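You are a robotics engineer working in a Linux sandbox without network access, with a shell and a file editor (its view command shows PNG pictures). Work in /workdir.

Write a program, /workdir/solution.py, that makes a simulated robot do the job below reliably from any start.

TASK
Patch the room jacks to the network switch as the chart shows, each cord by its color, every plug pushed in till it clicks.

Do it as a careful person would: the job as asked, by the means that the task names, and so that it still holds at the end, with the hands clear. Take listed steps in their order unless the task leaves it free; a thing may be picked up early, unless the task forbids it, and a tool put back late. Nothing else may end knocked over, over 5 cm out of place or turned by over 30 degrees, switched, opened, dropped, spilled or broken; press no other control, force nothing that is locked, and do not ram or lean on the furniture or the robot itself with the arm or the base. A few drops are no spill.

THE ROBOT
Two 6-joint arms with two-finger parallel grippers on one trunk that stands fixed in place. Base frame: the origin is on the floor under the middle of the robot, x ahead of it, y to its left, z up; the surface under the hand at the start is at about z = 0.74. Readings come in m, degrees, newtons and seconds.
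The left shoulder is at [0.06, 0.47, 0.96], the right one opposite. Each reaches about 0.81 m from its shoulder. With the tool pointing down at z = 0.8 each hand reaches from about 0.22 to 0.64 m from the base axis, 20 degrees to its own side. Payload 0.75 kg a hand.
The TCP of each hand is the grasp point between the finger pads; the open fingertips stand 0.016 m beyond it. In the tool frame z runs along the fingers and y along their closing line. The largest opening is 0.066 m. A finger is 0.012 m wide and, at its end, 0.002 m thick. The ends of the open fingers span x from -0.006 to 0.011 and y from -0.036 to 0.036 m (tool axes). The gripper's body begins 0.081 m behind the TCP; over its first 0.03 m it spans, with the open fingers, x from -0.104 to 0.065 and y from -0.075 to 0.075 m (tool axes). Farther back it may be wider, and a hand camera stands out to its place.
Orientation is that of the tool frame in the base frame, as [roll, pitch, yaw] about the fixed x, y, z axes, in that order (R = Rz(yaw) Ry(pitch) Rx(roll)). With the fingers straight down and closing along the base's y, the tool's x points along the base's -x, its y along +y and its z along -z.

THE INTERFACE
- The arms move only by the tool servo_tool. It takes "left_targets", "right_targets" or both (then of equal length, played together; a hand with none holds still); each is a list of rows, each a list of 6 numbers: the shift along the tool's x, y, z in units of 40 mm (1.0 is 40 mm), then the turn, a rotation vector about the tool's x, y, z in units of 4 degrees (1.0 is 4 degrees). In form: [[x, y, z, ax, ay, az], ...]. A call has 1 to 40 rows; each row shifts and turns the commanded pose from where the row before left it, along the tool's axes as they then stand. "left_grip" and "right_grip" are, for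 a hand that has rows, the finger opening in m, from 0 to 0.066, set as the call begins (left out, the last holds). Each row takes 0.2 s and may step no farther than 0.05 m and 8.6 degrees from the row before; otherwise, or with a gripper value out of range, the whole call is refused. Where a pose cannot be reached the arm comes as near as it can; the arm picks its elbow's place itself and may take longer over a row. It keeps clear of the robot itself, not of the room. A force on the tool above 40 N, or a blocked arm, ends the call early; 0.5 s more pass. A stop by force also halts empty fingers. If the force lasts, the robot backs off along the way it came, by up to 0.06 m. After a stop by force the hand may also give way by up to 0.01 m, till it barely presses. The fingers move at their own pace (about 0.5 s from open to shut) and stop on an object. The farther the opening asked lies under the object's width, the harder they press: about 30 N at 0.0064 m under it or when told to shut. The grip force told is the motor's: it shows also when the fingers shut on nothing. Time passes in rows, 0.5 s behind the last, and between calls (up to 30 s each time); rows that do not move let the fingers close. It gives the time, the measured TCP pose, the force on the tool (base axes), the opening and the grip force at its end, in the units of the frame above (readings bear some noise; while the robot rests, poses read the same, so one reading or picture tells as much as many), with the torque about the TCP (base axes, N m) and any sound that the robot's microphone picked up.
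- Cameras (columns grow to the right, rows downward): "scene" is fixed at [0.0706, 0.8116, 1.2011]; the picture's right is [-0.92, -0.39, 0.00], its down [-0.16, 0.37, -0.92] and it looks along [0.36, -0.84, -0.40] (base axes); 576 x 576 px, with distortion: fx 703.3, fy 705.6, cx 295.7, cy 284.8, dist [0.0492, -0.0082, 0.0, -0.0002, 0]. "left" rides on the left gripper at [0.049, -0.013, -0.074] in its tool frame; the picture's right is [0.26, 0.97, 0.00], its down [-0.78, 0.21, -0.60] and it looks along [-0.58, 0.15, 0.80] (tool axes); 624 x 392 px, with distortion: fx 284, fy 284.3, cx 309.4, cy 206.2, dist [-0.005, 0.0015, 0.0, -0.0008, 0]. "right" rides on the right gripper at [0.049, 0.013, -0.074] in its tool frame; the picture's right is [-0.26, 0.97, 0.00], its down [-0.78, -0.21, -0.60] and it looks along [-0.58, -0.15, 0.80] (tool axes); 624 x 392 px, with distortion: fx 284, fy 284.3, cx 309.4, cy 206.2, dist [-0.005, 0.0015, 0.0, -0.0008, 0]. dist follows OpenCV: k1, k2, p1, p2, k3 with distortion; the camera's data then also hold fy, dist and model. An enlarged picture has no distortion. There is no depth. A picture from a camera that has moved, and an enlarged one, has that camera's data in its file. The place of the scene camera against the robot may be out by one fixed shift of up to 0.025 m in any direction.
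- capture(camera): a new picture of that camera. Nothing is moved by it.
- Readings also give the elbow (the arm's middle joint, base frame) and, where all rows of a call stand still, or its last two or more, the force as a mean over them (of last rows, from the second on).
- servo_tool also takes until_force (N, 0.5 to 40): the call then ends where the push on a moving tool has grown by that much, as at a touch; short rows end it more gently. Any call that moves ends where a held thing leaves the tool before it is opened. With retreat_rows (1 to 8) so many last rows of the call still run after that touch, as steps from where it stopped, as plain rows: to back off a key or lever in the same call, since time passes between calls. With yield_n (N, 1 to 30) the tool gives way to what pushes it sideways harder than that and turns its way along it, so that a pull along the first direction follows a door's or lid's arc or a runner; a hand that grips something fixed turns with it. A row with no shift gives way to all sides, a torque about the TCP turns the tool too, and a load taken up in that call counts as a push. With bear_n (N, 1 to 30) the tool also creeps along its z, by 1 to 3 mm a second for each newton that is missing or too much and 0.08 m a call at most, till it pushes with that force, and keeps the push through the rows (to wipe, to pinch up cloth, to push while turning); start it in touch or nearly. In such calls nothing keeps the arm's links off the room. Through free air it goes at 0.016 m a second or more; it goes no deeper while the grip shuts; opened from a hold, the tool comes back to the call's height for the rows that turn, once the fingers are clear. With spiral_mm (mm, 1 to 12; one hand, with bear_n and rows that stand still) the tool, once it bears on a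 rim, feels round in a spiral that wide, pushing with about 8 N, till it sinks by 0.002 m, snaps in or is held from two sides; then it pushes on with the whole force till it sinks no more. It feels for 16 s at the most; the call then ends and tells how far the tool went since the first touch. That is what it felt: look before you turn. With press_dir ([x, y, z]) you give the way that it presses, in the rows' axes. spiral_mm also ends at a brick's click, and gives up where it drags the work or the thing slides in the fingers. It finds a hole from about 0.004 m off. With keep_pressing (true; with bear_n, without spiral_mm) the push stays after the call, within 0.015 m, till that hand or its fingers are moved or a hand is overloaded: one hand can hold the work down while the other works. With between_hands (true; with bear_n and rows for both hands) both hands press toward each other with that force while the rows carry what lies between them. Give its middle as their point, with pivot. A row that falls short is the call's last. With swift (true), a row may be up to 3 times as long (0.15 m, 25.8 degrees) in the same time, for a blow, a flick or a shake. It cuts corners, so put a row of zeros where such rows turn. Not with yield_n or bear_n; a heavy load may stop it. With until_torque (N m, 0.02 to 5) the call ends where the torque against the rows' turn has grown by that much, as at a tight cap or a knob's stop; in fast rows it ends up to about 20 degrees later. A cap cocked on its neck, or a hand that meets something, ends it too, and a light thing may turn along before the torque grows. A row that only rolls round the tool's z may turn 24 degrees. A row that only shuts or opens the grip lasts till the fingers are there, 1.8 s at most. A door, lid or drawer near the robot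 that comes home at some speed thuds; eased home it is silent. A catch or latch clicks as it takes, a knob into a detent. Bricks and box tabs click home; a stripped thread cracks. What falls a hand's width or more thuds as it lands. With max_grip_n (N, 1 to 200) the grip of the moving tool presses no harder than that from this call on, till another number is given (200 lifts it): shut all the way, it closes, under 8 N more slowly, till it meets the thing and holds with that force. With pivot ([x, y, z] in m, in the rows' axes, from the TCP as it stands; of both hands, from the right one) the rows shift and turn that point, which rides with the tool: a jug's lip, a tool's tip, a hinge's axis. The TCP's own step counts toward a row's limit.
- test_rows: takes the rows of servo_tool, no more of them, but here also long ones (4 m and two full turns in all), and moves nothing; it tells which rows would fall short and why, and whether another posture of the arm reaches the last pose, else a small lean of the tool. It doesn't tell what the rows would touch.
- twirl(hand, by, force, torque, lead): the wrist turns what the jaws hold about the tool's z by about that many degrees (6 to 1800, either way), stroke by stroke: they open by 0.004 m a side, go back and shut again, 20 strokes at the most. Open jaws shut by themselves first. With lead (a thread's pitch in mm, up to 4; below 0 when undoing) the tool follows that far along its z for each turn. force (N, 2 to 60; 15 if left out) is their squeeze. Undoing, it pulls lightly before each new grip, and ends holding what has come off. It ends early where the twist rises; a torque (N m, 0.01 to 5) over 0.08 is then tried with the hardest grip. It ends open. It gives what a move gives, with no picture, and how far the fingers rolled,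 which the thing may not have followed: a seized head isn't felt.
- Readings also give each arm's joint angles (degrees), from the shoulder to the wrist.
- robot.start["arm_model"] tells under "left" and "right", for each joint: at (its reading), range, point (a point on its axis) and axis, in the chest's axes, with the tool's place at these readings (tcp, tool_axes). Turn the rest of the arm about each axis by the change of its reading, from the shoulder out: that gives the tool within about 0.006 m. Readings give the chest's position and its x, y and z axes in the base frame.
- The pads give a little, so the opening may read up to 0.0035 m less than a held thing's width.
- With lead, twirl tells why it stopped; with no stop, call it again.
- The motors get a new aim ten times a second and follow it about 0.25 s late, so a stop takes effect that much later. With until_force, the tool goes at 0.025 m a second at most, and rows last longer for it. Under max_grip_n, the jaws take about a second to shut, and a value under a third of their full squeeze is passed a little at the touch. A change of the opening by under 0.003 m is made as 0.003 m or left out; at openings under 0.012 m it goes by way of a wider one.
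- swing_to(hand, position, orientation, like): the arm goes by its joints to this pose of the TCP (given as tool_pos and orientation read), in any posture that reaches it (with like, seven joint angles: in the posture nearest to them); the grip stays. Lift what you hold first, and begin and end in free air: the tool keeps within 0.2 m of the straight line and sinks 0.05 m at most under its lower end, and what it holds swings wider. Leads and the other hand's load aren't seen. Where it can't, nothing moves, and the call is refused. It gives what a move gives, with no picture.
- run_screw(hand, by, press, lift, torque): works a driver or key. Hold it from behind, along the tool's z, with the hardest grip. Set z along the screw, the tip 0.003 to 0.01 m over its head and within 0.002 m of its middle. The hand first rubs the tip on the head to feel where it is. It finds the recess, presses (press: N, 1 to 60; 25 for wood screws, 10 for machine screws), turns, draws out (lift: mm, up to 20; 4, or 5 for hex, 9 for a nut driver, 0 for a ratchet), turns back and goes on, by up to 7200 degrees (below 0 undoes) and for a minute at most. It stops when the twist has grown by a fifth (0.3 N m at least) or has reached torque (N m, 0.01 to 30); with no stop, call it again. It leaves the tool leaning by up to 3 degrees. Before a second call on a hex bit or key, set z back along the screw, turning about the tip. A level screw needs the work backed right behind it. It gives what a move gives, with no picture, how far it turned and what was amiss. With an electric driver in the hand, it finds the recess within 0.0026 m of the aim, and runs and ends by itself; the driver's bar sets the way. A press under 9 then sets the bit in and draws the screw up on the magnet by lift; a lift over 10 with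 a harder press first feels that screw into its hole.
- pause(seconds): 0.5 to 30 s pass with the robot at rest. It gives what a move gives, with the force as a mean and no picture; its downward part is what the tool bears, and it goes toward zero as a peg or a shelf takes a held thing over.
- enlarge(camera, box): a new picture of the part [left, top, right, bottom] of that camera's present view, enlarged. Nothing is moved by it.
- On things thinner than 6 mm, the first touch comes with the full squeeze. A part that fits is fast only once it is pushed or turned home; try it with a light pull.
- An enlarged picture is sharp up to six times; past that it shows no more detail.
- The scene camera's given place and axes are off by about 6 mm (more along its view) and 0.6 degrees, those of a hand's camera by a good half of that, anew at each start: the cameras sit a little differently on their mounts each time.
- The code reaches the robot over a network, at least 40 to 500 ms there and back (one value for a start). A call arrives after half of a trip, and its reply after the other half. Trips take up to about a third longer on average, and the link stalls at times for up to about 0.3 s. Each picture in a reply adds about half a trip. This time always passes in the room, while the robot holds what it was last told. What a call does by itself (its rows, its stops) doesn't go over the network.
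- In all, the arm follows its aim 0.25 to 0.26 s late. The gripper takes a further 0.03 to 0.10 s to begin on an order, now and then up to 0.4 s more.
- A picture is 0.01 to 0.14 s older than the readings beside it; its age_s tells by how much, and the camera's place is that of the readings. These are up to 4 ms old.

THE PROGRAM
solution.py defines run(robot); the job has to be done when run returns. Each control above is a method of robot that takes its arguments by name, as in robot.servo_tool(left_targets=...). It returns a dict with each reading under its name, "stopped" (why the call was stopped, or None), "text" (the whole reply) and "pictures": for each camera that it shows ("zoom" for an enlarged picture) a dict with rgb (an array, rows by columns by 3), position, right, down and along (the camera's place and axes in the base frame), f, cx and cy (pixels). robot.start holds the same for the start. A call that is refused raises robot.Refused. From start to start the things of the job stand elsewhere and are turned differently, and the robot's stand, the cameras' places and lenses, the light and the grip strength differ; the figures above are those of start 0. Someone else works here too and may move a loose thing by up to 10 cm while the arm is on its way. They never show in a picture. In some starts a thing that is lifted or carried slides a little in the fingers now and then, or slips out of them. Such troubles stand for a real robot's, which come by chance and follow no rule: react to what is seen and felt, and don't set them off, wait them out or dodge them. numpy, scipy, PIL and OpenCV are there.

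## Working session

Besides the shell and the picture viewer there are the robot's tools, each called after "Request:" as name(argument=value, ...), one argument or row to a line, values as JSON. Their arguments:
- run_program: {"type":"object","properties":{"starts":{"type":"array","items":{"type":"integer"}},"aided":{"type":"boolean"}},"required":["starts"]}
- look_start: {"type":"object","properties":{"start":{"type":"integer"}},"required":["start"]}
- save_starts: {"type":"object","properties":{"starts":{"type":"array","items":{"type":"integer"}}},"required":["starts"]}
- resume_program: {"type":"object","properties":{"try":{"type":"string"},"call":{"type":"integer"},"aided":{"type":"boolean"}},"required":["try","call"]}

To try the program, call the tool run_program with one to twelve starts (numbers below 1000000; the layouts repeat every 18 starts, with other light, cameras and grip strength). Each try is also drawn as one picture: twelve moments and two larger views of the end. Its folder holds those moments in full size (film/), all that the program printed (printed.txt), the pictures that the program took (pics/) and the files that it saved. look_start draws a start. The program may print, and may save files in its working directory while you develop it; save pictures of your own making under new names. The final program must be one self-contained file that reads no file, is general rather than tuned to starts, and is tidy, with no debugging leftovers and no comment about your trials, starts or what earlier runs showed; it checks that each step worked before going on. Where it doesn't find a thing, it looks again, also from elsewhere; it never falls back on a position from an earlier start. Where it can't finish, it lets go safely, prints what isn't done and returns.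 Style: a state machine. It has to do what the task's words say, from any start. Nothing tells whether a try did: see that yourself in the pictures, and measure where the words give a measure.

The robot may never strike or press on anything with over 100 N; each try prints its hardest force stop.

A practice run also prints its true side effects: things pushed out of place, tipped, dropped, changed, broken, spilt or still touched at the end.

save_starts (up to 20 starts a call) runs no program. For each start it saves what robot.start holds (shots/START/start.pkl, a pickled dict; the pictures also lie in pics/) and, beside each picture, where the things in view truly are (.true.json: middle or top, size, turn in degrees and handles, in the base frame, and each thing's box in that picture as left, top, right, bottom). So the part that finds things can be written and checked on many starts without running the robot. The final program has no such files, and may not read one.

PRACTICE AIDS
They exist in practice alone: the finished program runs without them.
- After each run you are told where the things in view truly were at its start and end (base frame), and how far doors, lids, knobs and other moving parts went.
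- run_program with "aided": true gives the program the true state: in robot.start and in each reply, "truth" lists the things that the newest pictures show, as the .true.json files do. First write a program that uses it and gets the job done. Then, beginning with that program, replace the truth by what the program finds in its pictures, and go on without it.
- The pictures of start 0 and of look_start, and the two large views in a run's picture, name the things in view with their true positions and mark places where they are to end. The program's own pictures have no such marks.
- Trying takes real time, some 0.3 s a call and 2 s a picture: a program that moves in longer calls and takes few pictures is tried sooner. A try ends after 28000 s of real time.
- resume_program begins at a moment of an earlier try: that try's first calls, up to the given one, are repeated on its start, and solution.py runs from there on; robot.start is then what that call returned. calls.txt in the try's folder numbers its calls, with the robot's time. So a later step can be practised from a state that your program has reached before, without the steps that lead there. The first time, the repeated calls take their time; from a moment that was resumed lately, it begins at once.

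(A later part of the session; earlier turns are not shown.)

```bash
cd /workdir && cat src/40_plan.py
```

```text
# ---------------------------------------------------------------- planning

# Sections of a finger (z, front x, back x, thickness) and the rest of the hand, in tool axes.
FINGER_SECTIONS = np.array([[-80, -20, 20, 42], [-45, -20, 20, 40], [-26, -16, 21, 33], [-18, -12, 18, 24],
                            [-7, -8, 15, 14], [16, 0, 10, 2.5]]) * MM
HAND_BODY = np.vstack([grid([-45, -10, 25], np.linspace(-80, 80, 5), [-81, -111]), grid([-104], [-25, 25], [-90, -111]),
                       grid([35, 65], [-35, 0, 35], [-62, -95]), grid([-25, 25], [-25, 25], [-140, -170, -200])]) * MM
TRUNK = (np.array([[-0.3, -0.7, 0], [0.168, 0.7, 0.842]]),
         np.array([[-0.3, 0.36, 0], [0.16, 0.7, 1.0]]), np.array([[-0.3, -0.7, 0], [0.16, -0.36, 1.0]]))
NEAR_TABLE_EDGE = 0.275
HOVER = 60 * MM
CARRY_Z = JACK_Z + 27 * MM
STANDOFF = 35 * MM
LEAST_MARGIN = 2.0
EASY_REACH = 0.52

Plug = namedtuple("Plug", "colour pose")
Grasp = namedtuple("Grasp", "tool held opening widths cost")
Plan = namedtuple("Plan", "arm plug jack grasp resting cost")


def finger_skin():
    heights = np.concatenate([np.arange(16, -30, -4), np.arange(-34, -81, -9)]) * MM
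    front, back, thickness = (np.interp(heights, FINGER_SECTIONS[:, 0], column) for column in FINGER_SECTIONS.T[1:])
    return np.vstack([np.column_stack([front + share * (back - front), thickness, heights]) for share in np.linspace(0, 1, 4)])


FINGER_SKIN = finger_skin()


def hand_points(opening):
    return np.vstack([finger_points(FINGER_SKIN, side, opening) for side in (1, -1)] + [HAND_BODY])


def fingertips_at(tool, place):
    """The tool pose, shifted so that the middle between the fingers' ends is at the place."""
    return shifted(tool, place - apply(tool, BETWEEN_TIPS))


def boot_grasp(pitch, roll=0, turn=0, opening=22 * MM):
    """A firm hold on the boot's flat sides. A hand that leans aside by the roll turns the plug with it as it shuts."""
    level = fingertips_at(leaning((0, 0, 0), turn, pitch), np.array([-10, 0, -1.4]) * MM)
    tool = frame(roll=roll) @ level
    lowest = apply(tool, hand_points(opening))[:, 2].min()
    cost = abs(pitch - 24) / 8 + (roll / 12) ** 2 + turn / 60 + (22 - opening / MM) / 2
    return Grasp(shifted(tool, (0, 0, max(0, BOOT[0, 2] + 0.7 * MM - lowest))), inverse(level), opening, (11.3 * MM, 14.6 * MM), cost)


def cone_pinch(roll, turn):
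    """A hold on the round cone, which stays as it lies however the hand leans aside."""
    tool = frame(roll=roll) @ leaning((0, 0, 0), turn)
    tool = fingertips_at(tool, np.array([-31.5 * MM, 0, 0]) + 2.2 * MM * tool[:3, 2])
    return Grasp(tool, inverse(tool), 16 * MM, (3.5 * MM, 14.6 * MM), 4 + abs(roll) / 10 + turn / 180)


PITCHES = (18, 25, 32, 38)
PLAIN_GRASPS = [boot_grasp(pitch) for pitch in PITCHES]
INSERTING_GRASPS = PLAIN_GRASPS + [boot_grasp(pitch, roll, 0, 20 * MM) for pitch in PITCHES
                                   for roll in (0, 8, -8, 16, -16, 22, -22, 28, -28)]
MOVING_GRASPS = ([boot_grasp(pitch, 0, turn) for pitch in (0, 18, 32) for turn in (0, 180)]
                 + [cone_pinch(roll, turn) for roll in (0, 15, -15, 24, -24, 32, -32, 40, -40) for turn in (0, 180)])


def backed_off(tool, length):
    return tool @ frame((0, 0, -length))


def jack_pose(panel, jack):
    return panel @ frame((0, JACK_Y[jack], 0))


def plug_in(jack, depth, across=(0, 0)):
    """The pose of a plug whose tip is this deep in a jack of the given pose."""
    return jack @ frame((depth - NOSE[1, 0], *across))


def carrying_way(tool, held, end):
    """Tool poses that lift a held plug, carry it over what lies about and lower it at the end pose."""
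    raised = [shifted(plug, (0, 0, CARRY_Z - plug[2, 3])) for plug in (levelled(tool @ held), end)]
    return [plug @ inverse(held) for plug in (*raised, end)]


def cheapest(plans):
    return min((plan for plan in plans if plan), key=lambda plan: plan.cost, default=None)


class Table:
    """What lies before the panel, and the moves that this leaves room for."""

    CELL = 3 * MM
    AXES = np.arange(0.1, 0.7, CELL), np.arange(-0.6, 0.7, CELL)

    def __init__(self, arms, panel, filled, tried):
        self.arms, self.panel, self.filled, self.tried = arms, panel, filled, tried
        self.plugs = []
        self.cords = np.zeros([len(axis) for axis in self.AXES], np.float32)

    def note_cords(self, view, tool):
        pixels = view.project(apply(inverse(tool), grid(*self.AXES, [TABLE_Z + CORD_RADIUS])))
        coloured = np.maximum.reduce([view.likeness(colour) for colour in COLOURS]) * view.clear
        self.cords = np.maximum(self.cords, sample(coloured, pixels).reshape(self.cords.shape))

    def clutter(self, points):
        """The share of the points (last axis but one) that have a cord or a plug under them."""
        cells = (points[..., :2] - [axis[0] for axis in self.AXES]) / self.CELL
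        return sample(self.cords, cells[..., ::-1]).mean(-1)

    def at_jack(self, jack, depth):
        return plug_in(jack_pose(self.panel, jack), depth)

    # ---- costs

    def room(self, pose, grasp, filled):
        """How far the hand, and the plug as it is drawn out, stay from fixed things."""
        hand, plug = hand_points(grasp.opening), apply(grasp.held, grid(np.arange(-36, 13, 8), [-6, 6], [-6, 6]) * MM)
        points = np.vstack([apply(backed_off(pose @ grasp.tool, length * MM), part)
                            for part, lengths in ((hand, (0, 12, 30, 60)), (plug, (30, 45, 60))) for length in lengths])
        local = apply(inverse(self.panel), points)
        boxes = [box_of(ROOM_JACKS), box_of(SWITCH_JACKS), PLATE]
        boxes += [PLUG_BODY + [SEATED_DEPTH - NOSE[1, 0], JACK_Y[jack], 0] for jack in filled]
        return min(min(distance_to_box(local, box).min() for box in boxes),
                   min(distance_to_box(points, box).min() for box in TRUNK))

    def hindrance(self, plug, pose, grasp, filled):
        """A cost for how tight it is around the plug, if it lay at the pose; None where the hand has no room."""
        room = self.room(pose, grasp, filled)
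        if room < (1.5 * MM if grasp.widths[0] > 10 * MM else -2 * MM):
            return None
        tool = pose @ grasp.tool
        fingers = apply(tool, hand_points(grasp.opening))
        tips = apply(tool, grid([0, 5, 10], [-1, 1], [16]) * [MM, grasp.opening / 2 + 1.2 * MM, MM])
        cost = grasp.cost + max(0, 6 - room / MM) + 4 * self.clutter(tips)
        for other in self.plugs:
            if other is not plug and distance(other.pose, pose) < 0.1:
                gaps = [min(distance_to_box(points, part).min() for part in (NOSE, BOOT, CONE))
                        for points in (apply(inverse(other.pose), fingers), apply(inverse(other.pose), tips) * [1, 1, 0])]
                cost += 0.6 * max(0, 1 - gaps[0] / MM) + 12 * ramp(gaps[1], 1.5 * MM, -1 * MM)
        return cost

    @staticmethod
    def strain(arm, tool, held, end):
        """A cost for how near its joints' ends the arm comes in a carry; None where it can't be done."""
        drawn = backed_off(tool, HOVER)
        way = [tool, drawn] + carrying_way(drawn, held, end)
        way.append(backed_off(way[-1], HOVER))
        if arm.margin(way) < LEAST_MARGIN:
            return None
        track = arm.track(arm.joints_for(tool), way[1:], 60 * MM)
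        turn = wrap(np.diff([facing(arm.forward(joints)) for joints in track])).sum()
        margin = joint_margin(track)
        if margin < LEAST_MARGIN or abs(turn) > 185:
            return None
        return max(0, 10 - margin) / 3 + 30 * max(0, np.linalg.norm(arm.wrist(tool)) - EASY_REACH)

    def doubt(self, arm, colour, pose, grasp):
        """A cost for the ways that have already been tried with a plug that lay at the pose."""
        tried = [plan for plan in self.tried if plan.plug.colour == colour and distance(plan.plug.pose, pose) < 20 * MM]
        return sum(4 * (plan.arm is arm) * (1 + (plan.grasp is grasp)) + 3 * (plan.grasp.widths == grasp.widths) for plan in tried)

    # ---- plans

    def pushers(self, jack, grasps):
        """The arms and grasps with which a plug can be pushed into the jack, as (cost, arm, grasp).
        A stretched arm pushes badly."""
        found = []
        for arm, grasp in itertools.product(self.arms, grasps):
            tool = self.at_jack(jack, SEATED_DEPTH + 5 * MM) @ inverse(grasp.held)
            reserve, reach = arm.margin([tool]), np.linalg.norm(arm.wrist(tool))
            if reserve > LEAST_MARGIN:
                tries = sum(plan.jack == jack and plan.arm is arm and np.allclose(plan.grasp.held, grasp.held) for plan in self.tried)
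                found.append((max(0, 10 - reserve) / 2 + 90 * max(0, reach - EASY_REACH) + tries, arm, grasp))
        return found

    def insertion(self, plug, pose, jack, pushers):
        """The best plan to take a plug from the pose straight into its jack, or None."""
        options, best = [], None
        for cost, arm, grasp in pushers:
            tight = self.hindrance(plug, pose, grasp, self.filled) if arm.margin([pose @ grasp.tool]) > LEAST_MARGIN else None
            if tight is not None:
                options.append(Plan(arm, plug, jack, grasp, None, cost + tight + self.doubt(arm, plug.colour, pose, grasp)))
        for plan in sorted(options, key=lambda plan: plan.cost):
            if best and plan.cost >= best.cost:
                break
            strain = self.strain(plan.arm, pose @ plan.grasp.tool, plan.grasp.held, self.at_jack(jack, -STANDOFF))
            if strain is not None:
                best = cheapest([best, plan._replace(cost=plan.cost + strain)])
        return best

    def resting_places(self, plug, jack):
        """Places on the table for a plug, as (cost, pose), the nearer and clearer ones first."""
        places = apply(self.panel, grid(np.arange(-0.25, -0.069, 0.015), np.arange(-0.26, 0.261, 0.02), [LYING_Z - JACK_Z]))
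        places = places[places[:, 0] > NEAR_TABLE_EDGE - 30 * MM]
        for other, colour in self.filled.items():
            if colour == plug.colour:
                places = places[np.linalg.norm(places - self.at_jack(other, 0)[:3, 3], axis=1) < CORD_SPAN]
        footprint = np.vstack([grid(np.arange(-42, 19, 4), np.arange(-9, 10, 3), [0]), grid([-16, -12, -8, -4], [-15, -12, 12, 15], [0])]) * MM
        lying, options = heading(plug.pose), []
        for yaw in lying - np.sign(lying) * np.arange(0, abs(lying) + 45, 25):
            clutter = self.clutter(places[:, None] + apply(frame(yaw=yaw), footprint))
            costs = (40 * clutter + 12 * np.linalg.norm(places - plug.pose[:3, 3], axis=1) + (abs(yaw - lying) / 50) ** 2
                     + 10 * np.linalg.norm(places - self.at_jack(jack, -0.1)[:3, 3], axis=1))
            options += [(cost, frame(place, yaw=yaw)) for cost, place in zip(costs, places)]
        return sorted(options, key=lambda option: option[0])

    def relay(self, plug, jack, holds):
        """The best plan to lay a plug where it can then be taken into its jack, or None.
        The holds are (cost, arm, grasp), the best first."""
        pushers, best, weighed = self.pushers(jack, PLAIN_GRASPS), None, 0
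        for cost, resting in self.resting_places(plug, jack) * bool(holds and pushers):
            if weighed == 60 or (best and cost + holds[0][0] + min(each[0] for each in pushers) + 1.5 > best.cost):
                break
            able = [(extra, arm, grasp) for extra, arm, grasp in holds if arm.margin([resting @ grasp.tool]) > 5]
            if not able or not any(arm.margin([resting @ grasp.tool]) > 8 for _, arm, grasp in pushers):
                continue
            onward = self.insertion(plug, resting, jack, pushers)
            for extra, arm, grasp in able[:3] * bool(onward):
                strain = self.strain(arm, plug.pose @ grasp.tool, grasp.held, resting)
                if strain is not None and self.room(resting, grasp._replace(opening=40 * MM), self.filled) > 5 * MM:
                    best = cheapest([best, Plan(arm, plug, jack, grasp, resting, cost + extra + strain + onward.cost)])
                    weighed += 1
                    break
        return best

    def holds(self, plug):
        """The best ways to take hold of a plug only to move it."""
        holds = []
        for grasp in MOVING_GRASPS:
            tight, tool = self.hindrance(plug, plug.pose, grasp, self.filled), plug.pose @ grasp.tool
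            for arm in self.arms * (tight is not None):
                margin = arm.margin([tool, backed_off(tool, HOVER)])
                if margin > LEAST_MARGIN:
                    holds.append((tight + max(0, 10 - margin) / 3 + self.doubt(arm, plug.colour, plug.pose, grasp), arm, grasp))
        return sorted(holds, key=lambda hold: hold[0])[:8]

    def shadow(self, plug, jack):
        """How much harder the other plugs are to take once this jack is filled."""
        def cost(other, filled):
            costs = [self.hindrance(other, other.pose, grasp, filled) for grasp in INSERTING_GRASPS[::3] + MOVING_GRASPS[::2]]
            return min([each for each in costs if each is not None], default=60)

        near = [other for other in self.plugs if other is not plug and distance(other.pose, self.at_jack(jack, 0)) < 0.14]
        return sum(cost(other, [*self.filled, jack]) - cost(other, self.filled) for other in near)

    def delay(self, plug, jack, jacks):
        """How well this step can wait. Plugs near the panel go before plugged cords hang over them. A cord's first plug
        takes the jack on the side of its bend, which moves the second least; and it is the one that has less room to move."""
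        def before_panel(each):
            return -apply(inverse(self.panel), each.pose[:3, 3])[0]

        def leeway(each):
            return min(before_panel(each) - 60 * MM, each.pose[0, 3] - NEAR_TABLE_EDGE, 0)

        delay = 60 * before_panel(plug) + self.shadow(plug, jack)
        if len(jacks) == 1:
            return delay - 4
        bend = plug.pose @ frame((-0.2, 0, 0))
        delay += 6 * (jack != min(jacks, key=lambda each: distance(self.at_jack(each, 0), bend)))
        return delay + 12 * any(other.colour == plug.colour and leeway(other) < leeway(plug) for other in self.plugs)

    def next_plan(self, chart):
        """The step to take next, or None if no plug can be reached."""
        steps, best = [], None
        for plug in self.plugs:
            jacks = [jack for jack in chart[plug.colour] if jack not in self.filled]
            steps += [(self.delay(plug, jack, jacks), plug, jack) for jack in jacks]
        for delay, plug, jack in sorted(steps, key=lambda step: step[0]):
            if best and delay >= best.cost:
                break
            plan = self.insertion(plug, plug.pose, jack, self.pushers(jack, INSERTING_GRASPS))
            if not plan or plan.cost > 12:
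                relay = self.relay(plug, jack, self.holds(plug))
                plan = cheapest([plan, relay and relay._replace(cost=relay.cost + 3)])
            best = cheapest([best, plan and plan._replace(cost=delay + max(0, plan.cost - 8) / 3)])
            note("   option", plug.colour, rpy(inverse(self.panel) @ plug.pose)[[0, 1, 5]], jack, round(delay, 1), plan and (round(plan.cost, 1), plan.resting is not None))  #D
        return best
```

```bash
cd /workdir && cat src/50_job.py; cat dev/header.py dev/job.py dev/e12.py
```

```text
# ---------------------------------------------------------------- the job

SAFE_Z = 0.88
ENTRY_OFFSETS = np.array([[0, 0], [0, 0], [0, 0.8], [0, -0.8], [0.9, 0], [-0.9, 0]]) * MM
JACK_LOOKOUTS = ((6, 5), (6, 13), (13, 8), (-2, 8))
PUSHING_FORCES = (10, 14, 18, 22, 26, 30, 35)
MOST_SURVEYS, MOST_SETBACKS = 30, 20


class Job:
    """The state machine. Each state does one step, checks it and returns the next state."""

    def __init__(self, robot):
        self.robot = robot
        self.arms = [Arm(robot, name) for name in ("left", "right")]
        self.calibration = self.chart = self.table = self.plan = None
        self.filled, self.tried = {}, []
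        self.held = self.jack = None
        self.entries = self.surveys = self.setbacks = 0

    def run(self):
        state = self.find_panel
        while state:
            note("STATE", state.__name__)  #D
            try:
                state = state()
            except (Setback, self.robot.Refused) as setback:
                note("SETBACK", state.__name__, setback)  #D
                self.setbacks += 1
                state = self.recover if self.setbacks < MOST_SETBACKS + 4 else None
        self.report()

    def report(self):
        if not self.chart:
            print("Not done: the panel was not found or its chart could not be read.")
            return
        missing = [f"{colour} in jack {jack + 1} from the left"
                   for colour, jacks in self.chart.items() for jack in jacks if jack not in self.filled]
        print("Not done: " + ", ".join(missing) if missing else "All plugs are in.")

    @property
    def panel(self):
        return self.calibration.panel

    @property
    def empty_jacks(self):
        return [jack for jack in ALL_JACKS if jack not in self.filled]

    # ---- moving

    @staticmethod
    def go(arm, goal, grip=None):
        """Takes the hand to the goal, above everything that stands on the table."""
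        ends = [shifted(pose, (0, 0, max(0, SAFE_Z - pose[2, 3]))) for pose in (arm.pose, goal)]
        if distance(arm.pose, ends[0]) > 5 * MM:
            arm.travel(ends[0])
        arm.travel(ends[1], goal, grip=grip)

    def park(self, arm):
        goal = leaning((0.30, 0.45 * arm.side, 1.02))
        if distance(arm.pose, goal) > 30 * MM:
            self.go(arm, goal)

    def bring(self, arm, goal, grip=WIDE_OPEN):
        """Only one hand is before the panel at a time."""
        for other in self.arms:
            if other is not arm:
                self.park(other)
        self.arm = arm
        self.go(arm, goal, grip)

    def lookout(self, arm, place, yaw=0, pitch=0):
        """A tool pose given in the panel's frame, drawn toward the arm's side till it is in easy reach."""
        poses = [self.panel @ leaning(np.add(place, (0, arm.side * aside, 0)), yaw, pitch) for aside in np.arange(0, 0.3, 0.02)]
        return next((pose for pose in poses if arm.margin([pose]) > 8 and np.linalg.norm(arm.wrist(pose)) < 0.555), poses[-1])

    def tool_at_jack(self, depth):
        return plug_in(self.jack, depth, ENTRY_OFFSETS[self.entries]) @ inverse(self.held)

    def depth_read(self):
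        return apply(inverse(self.jack) @ self.arm.pose @ self.held, (NOSE[1, 0], 0, 0))[0]

    def check_hold(self):
        if not self.plan.grasp.widths[0] < self.arm.opening < self.plan.grasp.widths[1]:
            raise Setback("the fingers don't hold the plug")

    def put_down(self, held, resting):
        """Lays the plug on the table and lets it go."""
        arm = self.arm
        arm.travel(*carrying_way(arm.pose, held, shifted(resting, (0, 0, 3 * MM))), step=15 * MM, free=False)
        self.let_go()

    def let_go(self):
        """Opens the fingers and, only once they are open, draws them back."""
        arm = self.arm
        opening = max(22 * MM, min(arm.opening + 6 * MM, 28 * MM))
        for _ in range(3):
            arm.grip(opening)
            if arm.opening > opening - 4 * MM:
                break
        self.held = None
        arm.travel(backed_off(arm.pose, 50 * MM), step=12 * MM)

    # ---- looking

    def sight_panel(self, view, wide=14 * MM):
        """Finds the panel near where it is expected, and calibrates the arm by it. Tells whether it was seen."""
        arm = self.arm
        pose = inverse(arm.pose) @ self.panel
        steps = np.arange(-wide, wide + 0.1 * MM, 0.75 * MM)
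        pose = best_shift(view, jack_edges(view, self.empty_jacks, 2 * MM), pose, grid([-8 * MM, 0, 8 * MM], steps, steps))
        pose, share, count = fit_pose([view], lambda view, _: panel_outline(view, self.empty_jacks), pose, spread(15, 3), (2, 1.2, 0.6, 0.3))
        note("  panel", arm.name, round(share, 2), count)  #D
        if share < 0.6 or count < 35:
            snap("nopanel", view, [(apply(pose, np.vstack([e.points for e in panel_outline(view, self.empty_jacks)])), (0, 0, 255))])  #D
            return False
        self.learn_panel(view, pose, count)
        return True

    def learn_panel(self, view, pose, count):
        """The face's few edges tell its pitch poorly, and its other angles only where several jacks show."""
        turn = 0.7 if count > 150 else 2.0
        self.calibration.learn_panel(self.arm, pose, middle_in_sight(view, pose), spread(1.5, (turn, 6, turn)))

    def unseen(self, colour):
        return 2 - list(self.filled.values()).count(colour) - sum(plug.colour == colour for plug in self.table.plugs)

    def loose_plugs(self, view, colour):
        """The poses (tool frame) of the plugs of a colour that the view shows lying on the table."""
        arm, tool, found = self.arm, self.arm.pose, []
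        seated = [view.project(apply(inverse(tool) @ self.table.at_jack(jack, SEATED_DEPTH), BOOT.mean(0))) for jack in self.filled]
        for place in boot_places(view, tool, colour, apply(self.panel, (-0.17, 0, 0))[:2], (0.19, 0.42)):
            pixel = view.project(apply(inverse(tool), place))
            if (apply(inverse(self.panel), place)[0] > -5 * MM or any(np.linalg.norm(pixel - other) < 12 for other in seated)
                    or any(np.linalg.norm(place - apply(tool @ other, BOOT.mean(0))) < 12 * MM for other in found)):
                continue
            pose, rating = match_plug(view, tool, colour, place, range(0, 360, 10))
            if rating < 0.45:
                continue
            close = arm.look_closely(apply(pose, corners([[-0.045, -0.02, -0.01], [0.025, 0.02, 0.01]])))
            pose, share = fit_lying_plug(close, colour, pose)
            rating = rate_plug(close, colour, pose, np.zeros((1, 3)))[0]
            note("  plug", colour, rpy(inverse(self.panel) @ tool @ pose), round(share, 2), round(rating, 2))  #D
            snap("plug", close, [(plugpts(close, pose), (0, 255, 255))])  #D
            if rating > 0.65 and share > 0.5 and all(distance(pose, other) > 10 * MM for other in found):
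                found.append(pose)
        return found

    def spot_plugs(self, view):
        """Adds the plugs that the view shows to those on the table."""
        arm, table = self.arm, self.table
        found = {colour: self.loose_plugs(view, colour) for colour in self.chart if self.unseen(colour) > 0}
        for pose in itertools.chain(*found.values()):
            self.calibration.learn_height(arm, pose)
        for colour, poses in found.items():
            if len(poses) > 1:
                table.plugs = [plug for plug in table.plugs if plug.colour != colour]
            known = [plug.pose for plug in table.plugs if plug.colour == colour]
            for pose in poses:
                pose = levelled(arm.pose @ pose)
                if self.unseen(colour) > 0 and all(distance(pose, other) > 25 * MM for other in known):
                    table.plugs.append(Plug(colour, shifted(pose, (0, 0, LYING_Z - pose[2, 3]))))

    def sight_plug(self, expected, wide):
        """The pose of the plug that is to be taken, if it lies within this distance of the expected pose."""
        arm, colour = self.arm, self.plan.plug.colour
        view, expected = arm.look(), inverse(arm.pose) @ expected
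        steps = np.linspace(-wide, wide, 9)
        shifts = grid(steps, steps, steps)
        pose = shifted(expected, shifts[(rate_plug(view, colour, expected, shifts) - np.linalg.norm(shifts, axis=1)).argmax()])
        close = arm.look_closely(apply(pose, corners(PLUG_BODY + [[-6 * MM], [6 * MM]])))
        pose, share = fit_lying_plug(close, colour, pose)
        rating = rate_plug(close, colour, pose, np.zeros((1, 3)))[0]
        note("  sight plug", rpy(inverse(expected) @ pose), round(share, 2), round(rating, 2))  #D
        snap("sight", close, [(plugpts(close, pose), (0, 255, 255))])  #D
        if rating < 0.55 or share < 0.4 or abs(heading(inverse(expected) @ pose)) > 15:
            return None
        return levelled(arm.pose @ pose)

    def sight_held(self):
        """Measures how the plug sits between the fingers."""
        self.check_hold()
        close = self.arm.look_closely(apply(self.held, np.array([[-41, -6, -7], [-41, 6, -7], [18, -10, 8], [18, 10, 8]]) * MM))
        pose, share = fit_held_plug(close, self.held)
        slip = inverse(self.plan.grasp.held) @ pose
        note("  held", rpy(slip), round(share, 2))  #D
        snap("held", close, [(plugpts(close, pose), (0, 255, 255))])  #D
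        gripped = apply(inverse(pose), BETWEEN_TIPS)
        if share < 0.5 or not -19 * MM < gripped[0] < -5 * MM or not -7 * MM < gripped[2] < 2.5 * MM or abs(slip[2, 0]) > 0.25:
            raise Setback("the plug sits badly in the fingers")
        self.held = pose

    def sight_jack(self, wide, deviations):
        """Measures where the jack is, if it lies within this distance of where it is expected. Tells whether it was seen."""
        arm, pose = self.arm, inverse(self.arm.pose) @ self.jack
        view = arm.look_closely(apply(pose, grid([0], [-1, 1], [-0.6, 1.1]) * (wide + 14 * MM)))
        view.hide(apply(self.held, corners(part)) for part in (NOSE, BOOT))
        seen, rating = match_jack(view, pose, wide)
        seen, share, count = fit_pose([view], jack_outline(self.plan.jack, self.empty_jacks), seen, deviations, (1.0, 0.6, 0.3, 0.3))
        note("  jack", rpy(inverse(pose) @ seen), round(rating, 2), round(share, 2), count)  #D
        snap("jack", view, [(apply(seen, np.vstack([e.points for e in jack_outline(self.plan.jack, self.empty_jacks)(view, seen)])), (0, 0, 255))])  #D
        if rating < 0.4 or share < 0.55 or count < 15:
            return False
        seen = arm.pose @ seen
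        self.jack = frame(seen[:3, 3], roll=np.arcsin(seen[2, 1]) / DEG, yaw=heading(seen))
        return True

    # ---- states

    def find_panel(self):
        for x, z, pitch in ((0.32, 0.92, 40), (0.28, 0.96, 30), (0.38, 0.90, 40)):
            for arm, y in itertools.product(self.arms, (0.15, 0.02, 0.32)):
                self.bring(arm, leaning((x, y * arm.side, z), 0, pitch))
                view = arm.look()
                seen = search_panel(view, arm.pose)
                if seen is not None:
                    self.calibration = Calibration(self.arms, arm.pose @ seen)
                    self.learn_panel(view, seen, 0)
                    return self.calibrate
        return self.withdraw

    def calibrate(self):
        """Each arm looks at the panel from several sides, to learn the errors of its readings."""
        for arm in sorted(self.arms, key=lambda arm: arm is not self.arm):
            self.bring(arm, self.lookout(arm, (-0.14, 0, 0.13), 0, 40))
            view = arm.look()
            seen = search_panel(view, arm.pose)
            if seen is not None:
                self.learn_panel(view, seen, 0)
            for place, yaw, pitch in (((-0.09, 0.05, 0.07), 0, 20), ((-0.12, 0.15, 0.08), -35, 10),
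                                      ((-0.11, 0, 0.08), 30, 15), ((-0.19, 0.05, 0.12), 0, 15)):
                arm.travel(self.lookout(arm, np.multiply(place, (1, arm.side, 1)), yaw * arm.side, pitch))
                self.sight_panel(arm.look())
        note("PANEL", rpy(self.panel))  #D
        return self.read_chart

    def read_chart(self):
        self.chart = {"blue": (0, 6), "red": (1, 8), "green": (3, 7), "yellow": (5, 10)}
        return self.survey

    def survey(self):
        """Looks over the table till all loose plugs are found."""
        self.plan = self.jack = None
        self.surveys += 1
        if len(self.filled) == 2 * len(self.chart) or self.surveys > MOST_SURVEYS:
            return self.withdraw
        self.table = Table(self.arms, self.panel, self.filled, self.tried)
        arms = sorted(self.arms, key=lambda arm: arm is not self.arm)
        for aside, arm in itertools.product((0, 0.2), arms):
            for x, pitch in ((-0.16, 15), (-0.16, 0), (-0.24, 0)):
                self.bring(arm, self.lookout(arm, (x, aside * arm.side, 0.2), -10 * arm.side, pitch))
                view = arm.look()
                self.sight_panel(view)
                snap("scan", view)  #D
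                self.spot_plugs(view)
                self.table.note_cords(view, arm.pose)
            if not any(self.unseen(colour) for colour in self.chart):
                break
        self.table.panel = self.panel
        show_table(self)  #D
        return self.choose

    def choose(self):
        self.plan = self.table.next_plan(self.chart)
        if not self.plan:
            raise Setback("no plug that can be taken was seen")
        show_plan(self)  #D
        return self.take

    def take(self):
        """Closes in on the plug, looking again at each step, and grips it."""
        arm, planned, grasp = self.plan.arm, self.plan.plug, self.plan.grasp
        self.bring(arm, backed_off(planned.pose @ grasp.tool, HOVER), grasp.opening)
        plug = self.sight_plug(planned.pose, 16 * MM)
        if plug is None or (distance(plug, planned.pose) > 10 * MM and self.table.room(plug, grasp, self.filled) < -4 * MM):
            raise Setback("the plug is not where it was")
        arm.travel(backed_off(plug @ grasp.tool, 22 * MM), step=10 * MM)
        plug = self.sight_plug(plug, 5 * MM)
        if plug is None:
            raise Setback("the plug is not where it was")
        arm.travel(backed_off(plug @ grasp.tool, 4 * MM), step=6 * MM)
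        nearer = self.sight_plug(plug, 3 * MM)
        goal = (plug if nearer is None else nearer) @ grasp.tool
        arm.travel(goal, step=4 * MM, free=False)
        arm.grip(0)
        self.held = grasp.held
        note("  closed", arm.opening, rpy(inverse(goal) @ arm.pose), arm.force)  #D
        return self.lift

    def lift(self):
        arm = self.arm
        if arm.opening < self.plan.grasp.widths[0]:
            raise Setback("the fingers missed the plug")
        arm.travel(backed_off(arm.pose, HOVER), step=12 * MM)
        self.check_hold()
        return self.carry if self.plan.resting is None else self.lay_down

    def lay_down(self):
        self.put_down(self.held, self.plan.resting)
        self.tried.append(self.plan)
        return self.survey

    def carry(self):
        """Takes the plug to where the camera sees the jack between the fingers."""
        arm = self.arm
        self.sight_held()
        self.jack = jack_pose(self.panel, self.plan.jack)
        places = [plug_in(self.jack, -STANDOFF, (-aside * arm.side * MM, -below * MM)) for aside, below in JACK_LOOKOUTS]
        arm.travel(*carrying_way(arm.pose, self.held, places[0]), step=20 * MM)
        for place in places:
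            if place is not places[0]:
                arm.travel(place @ inverse(self.held), step=8 * MM)
            self.sight_held()
            if self.sight_jack(13 * MM, spread(5, (1, 2, 1))):
                self.entries = 0
                return self.aim
        raise Setback("the jack is not in sight")

    def aim(self):
        """Brings the plug's tip straight before the jack, measuring both on the way."""
        arm = self.arm
        arm.travel(self.tool_at_jack(-24 * MM), step=8 * MM, free=not self.entries)
        view = arm.look()
        if self.entries:
            self.sight_held(view)
        self.sight_jack(view, spread(3, (1, 2, 1)), (3, 2, 1.2, 0.6, 0.3))
        arm.travel(self.tool_at_jack(-14 * MM), step=5 * MM)
        self.sight_jack(arm.look(), spread(1.5, (0.5, 2, 0.5)), (1.5, 0.8, 0.4, 0.3))
        arm.travel(self.tool_at_jack(-7 * MM), step=4 * MM)
        view = arm.look()
        self.sight_held(view)
        self.sight_jack(view, spread(0.7, (0.3, 1, 0.3)), (1.2, 0.6, 0.3, 0.3))
        return self.enter

    def enter(self):
        """Eases the nose into the jack. One that meets the rim is drawn back and aimed anew."""
        arm = self.arm
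        show_tip(self, "before")  #D
        arm.clicked = False
        arm.travel(self.tool_at_jack(-2 * MM), self.tool_at_jack(3 * MM), step=2.6 * MM, free=False)
        show_tip(self, "in")  #D
        for force in (3, 6, 8):
            arm.press(self.tool_at_jack(self.depth_read() + MM), force * self.jack[:3, 0])
            show_tip(self, f"{force} N")  #D
            if self.depth_read() > 4.5 * MM or arm.clicked:
                return self.push
        snap("blocked", arm.look_closely(arm.view_of(self.robot.start["pictures"][arm.name]), apply(self.held, grid([0, 20], [-12, 12], [-5, 12]) * MM)))  #D
        arm.relax()
        if self.entries + 1 == len(ENTRY_OFFSETS):
            raise Setback("the plug doesn't enter")
        self.entries += 1
        return self.aim

    def push(self):
        """Pushes harder and harder till the latch clicks."""
        arm = self.arm
        for force in PUSHING_FORCES:
            if not arm.clicked:
                arm.press(self.tool_at_jack(min(self.depth_read() + MM, SEATED_DEPTH)), force * self.jack[:3, 0])
                show_tip(self, f"{force} N")  #D
        if not arm.clicked:
            raise Setback("the plug doesn't click")
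        return self.release

    def release(self):
        self.filled[self.plan.jack] = self.plan.plug.colour
        self.arm.relax()
        self.let_go()
        return self.survey

    def recover(self):
        """After a setback: leaves a plug that has clicked in, lays any other down, and starts afresh."""
        arm, plan, held, self.held = self.arm, self.plan, self.held, None
        if plan and not any(plan is each for each in self.tried):
            self.tried.append(plan)
        if held is not None and arm.opening > 3 * MM and (arm.pose @ held)[2, 3] > TABLE_Z + 25 * MM:
            if self.jack is not None:
                if arm.clicked and distance(arm.pose @ held, plug_in(self.jack, SEATED_DEPTH)) < 6 * MM:
                    return self.release
                arm.relax()
                arm.travel(shifted(arm.pose, -STANDOFF * self.jack[:3, 0]), step=8 * MM, free=False)
            plug = Plug(plan.plug.colour, levelled(arm.pose @ held))
            relay = self.table.relay(plug, plan.jack, [(0, arm, plan.grasp._replace(tool=inverse(held), held=held))])
            self.put_down(held, relay.resting if relay else shifted(self.table.at_jack(plan.jack, -0.1), (0, 0, LYING_Z - JACK_Z)))
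        elif arm.pose[2, 3] < SAFE_Z - 20 * MM:
            self.let_go()
        if self.setbacks >= MOST_SETBACKS:
            return self.withdraw
        return self.survey if self.chart else self.find_panel

    def withdraw(self):
        for arm in sorted(self.arms, key=lambda arm: arm is not self.arm):
            self.park(arm)
        return None


def run(robot):
    Job(robot).run()
import pickle as _pickle, time as _time, traceback as _tb
import numpy as _np
_np.set_printoptions(precision=2, suppress=True, linewidth=200)
_LOG = []
_STATE = {"n": 0, "file": None, "shots": 0, "t": 0, "most": 1100, "began": _time.time(), "seconds": 4200}
def extra(r):
    return [l for l in r["text"].split("\n") if not l.startswith(("stops so far", "t:", "left_", "right_", "chest", "left joints", "right joints"))]
def note(*a):
    if _STATE["file"]: print(f"[{_STATE['n']}]", *a, file=_STATE["file"], flush=True)
def rpy(T):
    return _np.r_[T[:3, 3] * 1000, Rotation.from_matrix(T[:3, :3]).as_euler("xyz", degrees=True)].round(1)
def snap(name, v, items=()):
    if not _STATE["file"]: return
    im = (255 * (v.rgb[..., ::-1] / 255.) ** 0.7).astype(_np.uint8).copy()
    for P, col in items:
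        for p in v.project(P): cv2.circle(im, tuple(p.round().astype(int)), 1 if v.focal > 500 else 0, col, -1)
    cv2.imwrite(f"s{_STATE['n']:04d}_{name}.jpg", im[::-1, ::-1], [1, 88])
def plugpts(v, T):
    return apply(T, _np.vstack([e.points[::2] for e in plug_by_contrast(False)(v, T)[:4]]))
def keep(name, obj):
    if _STATE["file"]: _LOG.append((_STATE["n"], "keep", name, _pickle.loads(_pickle.dumps(obj))))
class Recorder:
    def __init__(s, robot):
        s._r = robot; s.start = robot.start; s.Refused = robot.Refused; s.truth = robot.start.get("truth")
        _STATE["file"] = open("log.txt", "w"); s._store("start", {}, robot.start)
    def _store(s, name, k, r):
        q = dict(r); q["pictures"] = {c: {a: b for a, b in p.items() if a != "rgb"} for c, p in (r.get("pictures") or {}).items()}
        _LOG.append((_STATE["n"], name, k, q))
    def __getattr__(s, name):
        def call(**k):
            if _STATE["n"] >= _STATE["most"] or _time.time() - _STATE["began"] > _STATE["seconds"]: raise SystemError("call budget")
            r = getattr(s._r, name)(**k); _STATE["n"] += 1; s._store(name, k, r)
            if r.get("truth") is not None: s.truth = r["truth"]
            if name not in ("capture", "enlarge") and extra(r): note("  !!", extra(r))
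            return r
        return call
    def close(s):
        _pickle.dump(_LOG, open("log.pkl", "wb"))
def truths(job, colour):
    return [(t['centre'], t['yaw'], t['tilt']) for t in (getattr(job.robot, 'truth', None) or []) if t['name'] == colour + ' plug']
def show_tip(job, tag):
    a = job.arm; note("  tip", tag, rpy(inverse(plug_in(job.jack, 0)) @ a.pose @ job.held), a.force.round(), a.clicked)
def show_plan(job):
    p = job.plan; g = Rotation.from_matrix((p.grasp.tool @ FINGERS_DOWN)[:3, :3]).as_euler("XYZ", degrees=True).round()
    note("PLAN", p.arm.name, p.plug.colour, rpy(inverse(job.panel) @ p.plug.pose), "jack", p.jack, "grasp", g, round(p.grasp.opening * 1000), "rest", None if p.resting is None else rpy(inverse(job.panel) @ p.resting), round(p.cost, 1))
def show_table(job):
    t = job.table; keep("table", (t.panel, dict(t.filled), [tuple(p) for p in t.plugs], t.cords.astype(_np.float16), [a.errors for a in job.arms]))
def logged_run(robot):
    robot = Recorder(robot)
    try: Job(robot).run()
    except Exception: note(_tb.format_exc()); raise
    finally: robot.close()
run = logged_run
KINDS = ["spiral", "circle", "tiltUN", "tiltDN", "tiltUF", "tiltDF", "plain"]
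class Trial(Job):
    def at(self, depth, across=(0, 0), lead=(0, 0), tilt=0.0):
        corner = frame((NOSE[1, 0], lead[0] * NOSE[1, 1], lead[1] * NOSE[1, 2]))
        return plug_in(self.jack, depth, across) @ corner @ frame(pitch=tilt * lead[1], yaw=-tilt * lead[0]) @ inverse(corner) @ inverse(self.held)
    def f(self, x, y=0, z=0):
        return self.jack[:3, :3] @ [x, y, z]
    def aim(self):
        arm = self.arm; rng = np.random.default_rng(5)
        for k in range(28):
            kind = KINDS[k % len(KINDS)]
            lead = np.zeros(2); tilt = 0
            if kind.startswith("tilt"):
                lead = np.array([arm.side * (1 if kind[5] == "N" else -1), 1 if kind[4] == "U" else -1]); tilt = 6.0
            off = -1.7 * MM * lead
            arm.travel(self.at(-11 * MM, off, lead, tilt), step=6 * MM)
            self.sight_held()
            ok = self.sight_jack(4 * MM, spread(1.5, (0.5, 1.5, 0.5)))
            e = rng.uniform(-1.3, 1.3, 2) * MM; arm.clicked = False
            note("TRIAL", k, kind, ok, (e / MM).round(1))
            if kind == "spiral":
                arm.travel(self.at(-3 * MM, e), step=3 * MM, free=False)
                r = self.robot.servo_tool(**{arm.name + "_targets": [[0] * 6] * 3}, bear_n=8, spiral_mm=4, press_dir=(arm.pose[:3, :3].T @ self.f(1)).tolist())
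                arm.read(r); arm.command = arm.joints + arm.slack(arm.joints)[0]; show_tip(self, "spiral")
            else:
                arm.travel(self.at(-4 * MM, e + off, lead, tilt), self.at(1 * MM, e + off, lead, tilt), step=3 * MM, free=False); show_tip(self, "in")
                if kind == "plain":
                    arm.press([self.at(1.5 * MM, e)], [self.f(3)]); show_tip(self, "3")
                    arm.press([self.at(self.depth_read() + MM, e)], [self.f(6)]); show_tip(self, "6")
                elif kind == "circle":
                    t = np.arange(30) * 36 * DEG; rad = np.minimum(1, np.arange(30) / 20) * np.minimum(1, np.arange(29, -1, -1) / 3)
                    c = np.column_stack([np.cos(t), np.sin(t)]) * rad[:, None]
                    arm.press([self.at(1.5 * MM, e + 2 * MM * p) for p in c], [self.f(4.5, *(2 * p)) for p in c]); show_tip(self, "circle")
                else:
                    s = np.linspace(0, 1, 8)
                    arm.press([self.at(1 * MM, e + off, lead, tilt)] * 2 + [self.at(1.5 * MM, e + off * (1 - 2 * u), lead, tilt) for u in s], [self.f(4)] * 2 + [self.f(4.5, *(2.5 * u * lead)) for u in s]); show_tip(self, "slid")
                    arm.press([self.at(2.5 * MM, e - off * (1 - u), lead, tilt * (1 - u)) for u in s], [self.f(4.5 + 1.5 * u, *(2.5 * (1 - u) * lead)) for u in s]); show_tip(self, "straight")
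            if not arm.clicked:
                arm.press([self.at(min(self.depth_read() + MM, 5 * MM), e)], [self.f(7)]); show_tip(self, "7")
            v = arm.look_closely(apply(self.held, grid([-10, 20], [-12, 12], [-5, 12]) * MM)); snap("end_" + kind, v)
            note("RESULT", k, kind, (e / MM).round(1), round(self.depth_read() / MM, 1), arm.clicked, [t for t in truths(self, self.plan.plug.colour) if t[0][2] > 0.77])
            if arm.clicked:
                arm.press([self.at(6 * MM)] * 4, [self.f(-x) for x in (8, 14, 19, 23)]); arm.relax()
            else:
                arm.relax()
            arm.travel(self.at(-4 * MM), step=4 * MM, free=False)
        raise SystemExit
def run(robot):
    robot = Recorder(robot)
    try: Trial(robot).run()
    except SystemExit: pass
    except Exception: note(_tb.format_exc()); raise
    finally: robot.close()
```

```bash
cd /workdir && cat tmp/w4.py tmp/j.py tmp/s.sh tmp/v1.py dev/replay.py; ls runs | tail -20
```

```text
# refit logged zooms of lying plugs (24: 'plug'/'sight plug'), starting from a colour match
import sys,re; sys.path.insert(0,'/workdir/dev')
from replay import *
ims=[]
for arg in sys.argv[1:]:
    run,ns=arg.split(':'); d,L=load(run); F=Fake(d,L); A={n:Arm(F,n) for n in('left','right')}; log=open(d+'/log.txt').read().split('\n')
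    for n in map(int,ns.split(',')):
        e=call(L,n); h=e[2]['camera']; a=A[h]; r=[x for x in L if x[0]<n and x[1]=='servo_tool'][-1][3]; a.read(r)
        a.errors=[x for x in L if x[1]=='keep' and x[2]=='table' and x[0]>n-60][0][3][4][h=='right']
        line=[l for l in log if l.startswith(f'[{n}]') and ' plug ' in l][0]
        col=line.split()[2] if 'sight' not in line else [l for l in log if ' PLAN ' in l and int(l[1:].split(']')[0])<=n][-1].split()[3]
        v=a.view_of(pic(d,e)).of_colour(col); t=time.time()
        o=apply(a.pose,v.mount[:3,3]); ray=a.pose[:3,:3]@v.rays(v.size/2); c=o+ray*(LYING_Z-o[2])/ray[2]
        pl=boot_places(v,a.pose,col,c[:2],(.03,.03))
        if not pl: print(n,'no place'); continue
        pose,rt=max((match_plug(v,a.pose,col,q,range(0,360,10)) for q in pl),key=lambda x:x[1]); t1=time.time()-t
        pose,sh=fit_lying_plug(v,col,pose); rt2=rate_plug(v,col,pose,np.zeros((1,3)))[0]; cc=contact_contrast(v,pose)
        print(run,n,col,rpy(a.pose@pose).round(),'match %.2f share %.2f rate %.2f'%(rt,sh,rt2),cc and round(cc,3),'%.1f %.1f'%(t1,time.time()-t),'| old',line[-10:])
        im=draw(v,[(plugpts(v,pose),(0,255,255))],mask=True); cv2.putText(im,f'{n} roll {roll_of(a.pose@pose):.0f}',(3,24),0,.8,(0,255,255),2); ims.append(im)
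mont(ims,5,scale=.6)
import sys,cv2,glob,numpy as np
# j.py run cols scale call-number-or-pattern ... : montage of a run's debug pictures
d=sorted(glob.glob(f'/workdir/runs/{sys.argv[1]}*'))[0]; cols=int(sys.argv[2]); sc=float(sys.argv[3]); ims=[]
for a in sys.argv[4:]:
    if a[0]=='p' and a[1:].isdigit(): sys.path.insert(0,'/workdir/dev'); import replay; replay.FILES or replay.load(sys.argv[1]); fs=[replay.FILES[d][int(a[1:])]]
    elif a.isdigit(): fs=sorted(glob.glob(f'{d}/s{int(a):04d}_*.jpg'))
    else: fs=sorted(glob.glob(f'{d}/{a}'))
    for f in fs:
        im=cv2.imread(f)
        if '/pics/' in f:
            im=(255*(im/255.)**.7).astype(np.uint8)
            if im.shape[0]!=im.shape[1]: im=im[::-1,::-1].copy()
        if sc!=1: im=cv2.resize(im,None,fx=sc,fy=sc,interpolation=cv2.INTER_AREA if sc<1 else cv2.INTER_CUBIC)
        cv2.putText(im,f.split('/')[-1][:-4],(3,14),0,0.5,(0,255,255),1); ims.append(im)
H=max(i.shape[0] for i in ims);W=max(i.shape[1] for i in ims); rows=(len(ims)+cols-1)//cols
M=np.zeros((rows*H,cols*W,3),np.uint8)
for k,i in enumerate(ims): M[k//cols*H:k//cols*H+i.shape[0],k%cols*W:k%cols*W+i.shape[1]]=i
cv2.imwrite('/workdir/tmp/m.png',M)
#!/bin/sh
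# s.sh run: one line per plan with what followed
for d in /workdir/runs/$1*; do echo "== $d"; python3 - $d <<'PY'
import sys,re
line=''
for l in open(sys.argv[1]+'/log.txt'):
    l=re.sub(r'\s+',' ',l.strip()); n=l.split(']')[0][1:]
    if ' PLAN ' in l:
        print(line); m=re.match(r'\[(\d+)\] PLAN (\w)\w+ (\w+) \[(.*?)\] jack (\d+) grasp \[(.*?)\] (\d+) rest (None|\[.*?\])',l)
        f=lambda s,ix:','.join('%.0f'%float(s.strip('[]').split()[i]) for i in ix)
        line=f"{m[1]} {m[2].upper()} {m[3]}({f(m[4],(0,1,5))})>{m[5]} g({f(m[6],(0,1,2))})"+('' if m[8]=='None' else f" rest({f(m[8],(0,1,5))})")
    elif 'SETBACK' in l: line+=f" !{n}:"+l.split('SETBACK')[1][:60]
    elif 'STATE aim' in l: line+=' aim'
    elif 'STATE release' in l: line+=' OK'+last
    elif 'STATE verify' in l or 'STATE withdraw' in l: line+=' '+l.split()[-1]+n
    elif 'NOTE' in l: line+=' '+l
    elif ' tip ' in l and ' N ' in l: last='@'+l.split()[2]
    elif '!!' in l and 'snap' not in l: line+=f" {n}:"+l.split('!!')[1][:40]
print(line)
PY
done
# offline plan test on the true layouts
import sys,json,pickle,time; sys.path.insert(0,'/workdir/dev')
import main; from main import *
PAN={0:(.466,.125),1:(.516,.175),2:(.466,.025),3:(.516,.125),4:(.516,.025),5:(.466,.025),6:(.416,.125),7:(.416,.175),8:(.466,-.025),9:(.466,.125),10:(.466,.125),11:(.516,.175),12:(.416,.175),13:(.466,-.025),14:(.416,.025),15:(.466,.025),16:(.466,-.025),17:(.516,.175)}
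CH={"blue": (0, 6), "red": (1, 8), "green": (3, 7), "yellow": (5, 10)}
def layout(s):
    T={}
    for cam in ('scene','left','right'):
        for t in json.load(open(f'/workdir/shots/{s}/pics/000_{cam}.true.json'))['things']:
            if t['name'].endswith(' plug') and t['name'].split()[0] in CH: T[t['name'],tuple(t['centre'])]=t
    out=[]
    for t in T.values():
        c=t['name'].split()[0]; y=t['yaw']+90; want=95 if c in('blue','green') else -85
        if abs(wrap(y-want))>90: y+=180
        out.append(Plug(c,frame((*t['centre'][:2],LYING_Z),yaw=wrap(y))@frame((0.0116,0,0))))
    return out
class R: pass
def arms(s):
    r=R(); r.start=pickle.load(open(f'/workdir/shots/{s}/start.pkl','rb')); return [Arm(r,n) for n in('left','right')]
if __name__=='__main__':
  A=arms(0)
  for s in map(int,sys.argv[1:]) if sys.argv[1:] else range(18):
    P=frame((*PAN[s],JACK_Z)); t=Table(A,P,{},[]); t.plugs=layout(s); line=[]; t0=time.time(); n=len(t.plugs)
    while t.plugs:
        p=t.next_plan(CH)
        if not p: line.append('STUCK '+str([(q.colour,rpy(inverse(P)@q.pose)[[0,1,5]]) for q in t.plugs])); break
        g=Rotation.from_matrix((p.grasp.tool@FINGERS_DOWN)[:3,:3]).as_euler('XYZ',degrees=True).round()
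        reach=np.linalg.norm(p.arm.wrist(t.at_jack(p.jack,.012)@inverse(p.grasp.held)))
        line.append(f"{p.plug.colour[0]}{p.jack}{p.arm.name[0].upper()}p{-g[1]:.0f}"+(f"r{g[0]:.0f}" if abs(g[0])>1 else '')+(f"~{reach*100:.0f}" if reach>.545 and p.resting is None else '')+('*(%.0f,%.0f,%.0f)'%tuple(rpy(inverse(P)@p.resting)[[0,1,5]]) if p.resting is not None else ''))
        t.plugs=[q for q in t.plugs if q is not p.plug]
        if p.resting is None: t.filled[p.jack]=p.plug.colour
        else: t.plugs.append(Plug(p.plug.colour,p.resting)); t.tried.append(p)
        if len(line)>18: break
    print(s,n,' '.join(line),f'{time.time()-t0:.0f}s',flush=True)
import sys; sys.path.insert(0,'/workdir/dev')
from dbg import *
import main, glob, json, os
FILES={}
def load(run):
    d=sorted(glob.glob(f'/workdir/runs/{run}*'))[0]; L=pickle.load(open(d+'/log.pkl','rb'))
    fs=sorted(glob.glob(d+'/pics/*.png'),key=lambda f:int(os.path.basename(f).split('_')[0])); fs=[f for f in fs if not os.path.basename(f).startswith('000')]
    es=[e for e in L if e[1] in('capture','enlarge')]
    assert len(fs)==len(es),(len(fs),len(es))
    FILES[d]={e[0]:f for e,f in zip(es,fs)}
    return d,L
def pic(d,e,cam=None):
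    n,_,_,r=e; cam=cam or list(r['pictures'])[0]; p=dict(r['pictures'][cam]); p['rgb']=cv2.imread(FILES[d][n] if n else f'{d}/pics/000_{cam}.png')[...,::-1].copy(); return p
def call(L,n): return next(e for e in L if e[0]==n and e[1]!='keep')
class Fake:
    def __init__(s,d,L):
        s.start=dict(L[0][3]); s.start['pictures']={c:pic(d,L[0],c) for c in ('left','right')}
017_start16
017_start17
017_start9
018_start0
019_start0
020_start0
021_start0
022_start0
023_start1
023_start2
023_start3
023_start4
024_start18
024_start19
024_start20
024_start24
025_start0
025_start1
025_start12
025_start2
```

```bash
cd /workdir && time python3 tmp/w4.py 024_start19:495,498,574,578,584,587,593,596,625,628,644,647 024_start24:482,523,560,597,447,450,454,460,488 024_start20:158,161,165
```

```text
024_start19 495 yellow [354. 173. 748.   1.   1. -88.] match 0.91 share 0.95 rate 0.89 0.325 0.1 0.1 | old  0.83 0.75
024_start19 498 yellow [270. 157. 746.   2.   0. -98.] match 0.84 share 0.91 rate 0.83 0.29 0.1 0.1 | old  0.91 0.83
024_start19 574 yellow [ 439.  346.  746. -179.    1.  -18.] match 0.34 share 0.04 rate 0.23 None 0.1 0.6 | old  0.17 0.11
024_start19 578 yellow [ 342.  168.  748.    1.    1. -131.] match 0.94 share 0.97 rate 0.84 0.189 0.1 0.1 | old  0.63 0.67
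024_start19 584 yellow [ 337.  171.  747.    1.   -0. -130.] match 0.78 share 0.94 rate 0.74 0.167 0.1 0.2 | old  0.69 0.62
024_start19 587 yellow [ 335.  173.  749.    2.   -2. -129.] match 0.86 share 0.95 rate 0.86 0.162 0.1 0.1 | old ] 0.6 0.55
024_start19 593 yellow [ 432.  342.  739. -147.    4.  -15.] match 0.37 share 0.15 rate 0.20 None 0.1 0.6 | old ] 0.13 0.3
024_start19 596 yellow [ 338.  166.  746.    1.    3. -134.] match 0.90 share 0.93 rate 0.95 0.212 0.1 0.1 | old ] 0.7 0.71
024_start19 625 yellow [ 314.  148.  747.    1.   -1. -136.] match 0.89 share 0.99 rate 0.84 0.193 0.1 0.1 | old  0.57 0.63
024_start19 628 yellow [ 304.  134.  738.   91.    1. -136.] match 0.86 share 0.86 rate 0.50 None 0.1 0.5 | old ] 0.68 0.4
024_start19 644 yellow [ 315.  148.  750.    2.   -1. -136.] match 0.98 share 1.00 rate 0.95 0.219 0.1 0.1 | old  0.53 0.75
024_start19 647 yellow [ 285.  117.  729.   88.   -4. -138.] match 0.82 share 0.71 rate 0.56 None 0.1 0.4 | old  0.32 0.74
024_start24 482 red [315.  17. 753.  41.  14. -62.] match 0.75 share 0.87 rate 0.90 0.136 0.1 0.2 | old  0.33 0.55
024_start24 523 red [315.  17. 752.  41.  14. -62.] match 0.77 share 0.89 rate 0.94 0.101 0.1 0.2 | old  0.39 0.76
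024_start24 560 red [314.  16. 749.  38.  14. -64.] match 0.95 share 0.85 rate 0.99 0.075 0.1 0.2 | old  0.38 0.89
024_start24 597 red [315.  18. 751.  41.  13. -62.] match 0.76 share 0.84 rate 0.89 0.152 0.1 0.2 | old ] 0.4 0.78
024_start24 447 red [317.  19. 753.  41.  13. -63.] match 0.93 share 0.78 rate 0.98 0.27 0.1 0.2 | old ] 0.46 0.9
024_start24 450 red [317.  19. 752.  42.  13. -62.] match 0.91 share 0.82 rate 0.98 0.257 0.1 0.2 | old  0.48 0.92
024_start24 454 red [319.  18. 749.  42.  14. -62.] match 0.74 share 0.88 rate 0.64 None 0.1 0.2 | old  0.58 0.56
024_start24 460 red [315.  17. 750.  -7.  -2. -68.] match 0.96 share 0.70 rate 0.95 0.128 0.1 0.1 | old  0.59 0.94
024_start24 488 red [318.  19. 751.  41.  13. -62.] match 0.92 share 0.82 rate 0.99 0.273 0.1 0.2 | old  0.52 0.92
024_start20 158 green [399. -48. 760.  -1.  -3.  13.] match 0.94 share 0.91 rate 0.94 0.034 0.1 0.1 | old  0.91 0.94
024_start20 161 blue [305. -75. 746.  -1.   0. 100.] match 0.88 share 0.88 rate 0.87 0.169 0.1 0.1 | old  0.85 0.71
024_start20 165 yellow [303.  79. 745.   1.  -1. -88.] match 0.91 share 0.90 rate 0.92 0.172 0.1 0.1 | old ] 0.9 0.92
real	0m6.658s
user	0m6.703s
sys	0m0.112s
```

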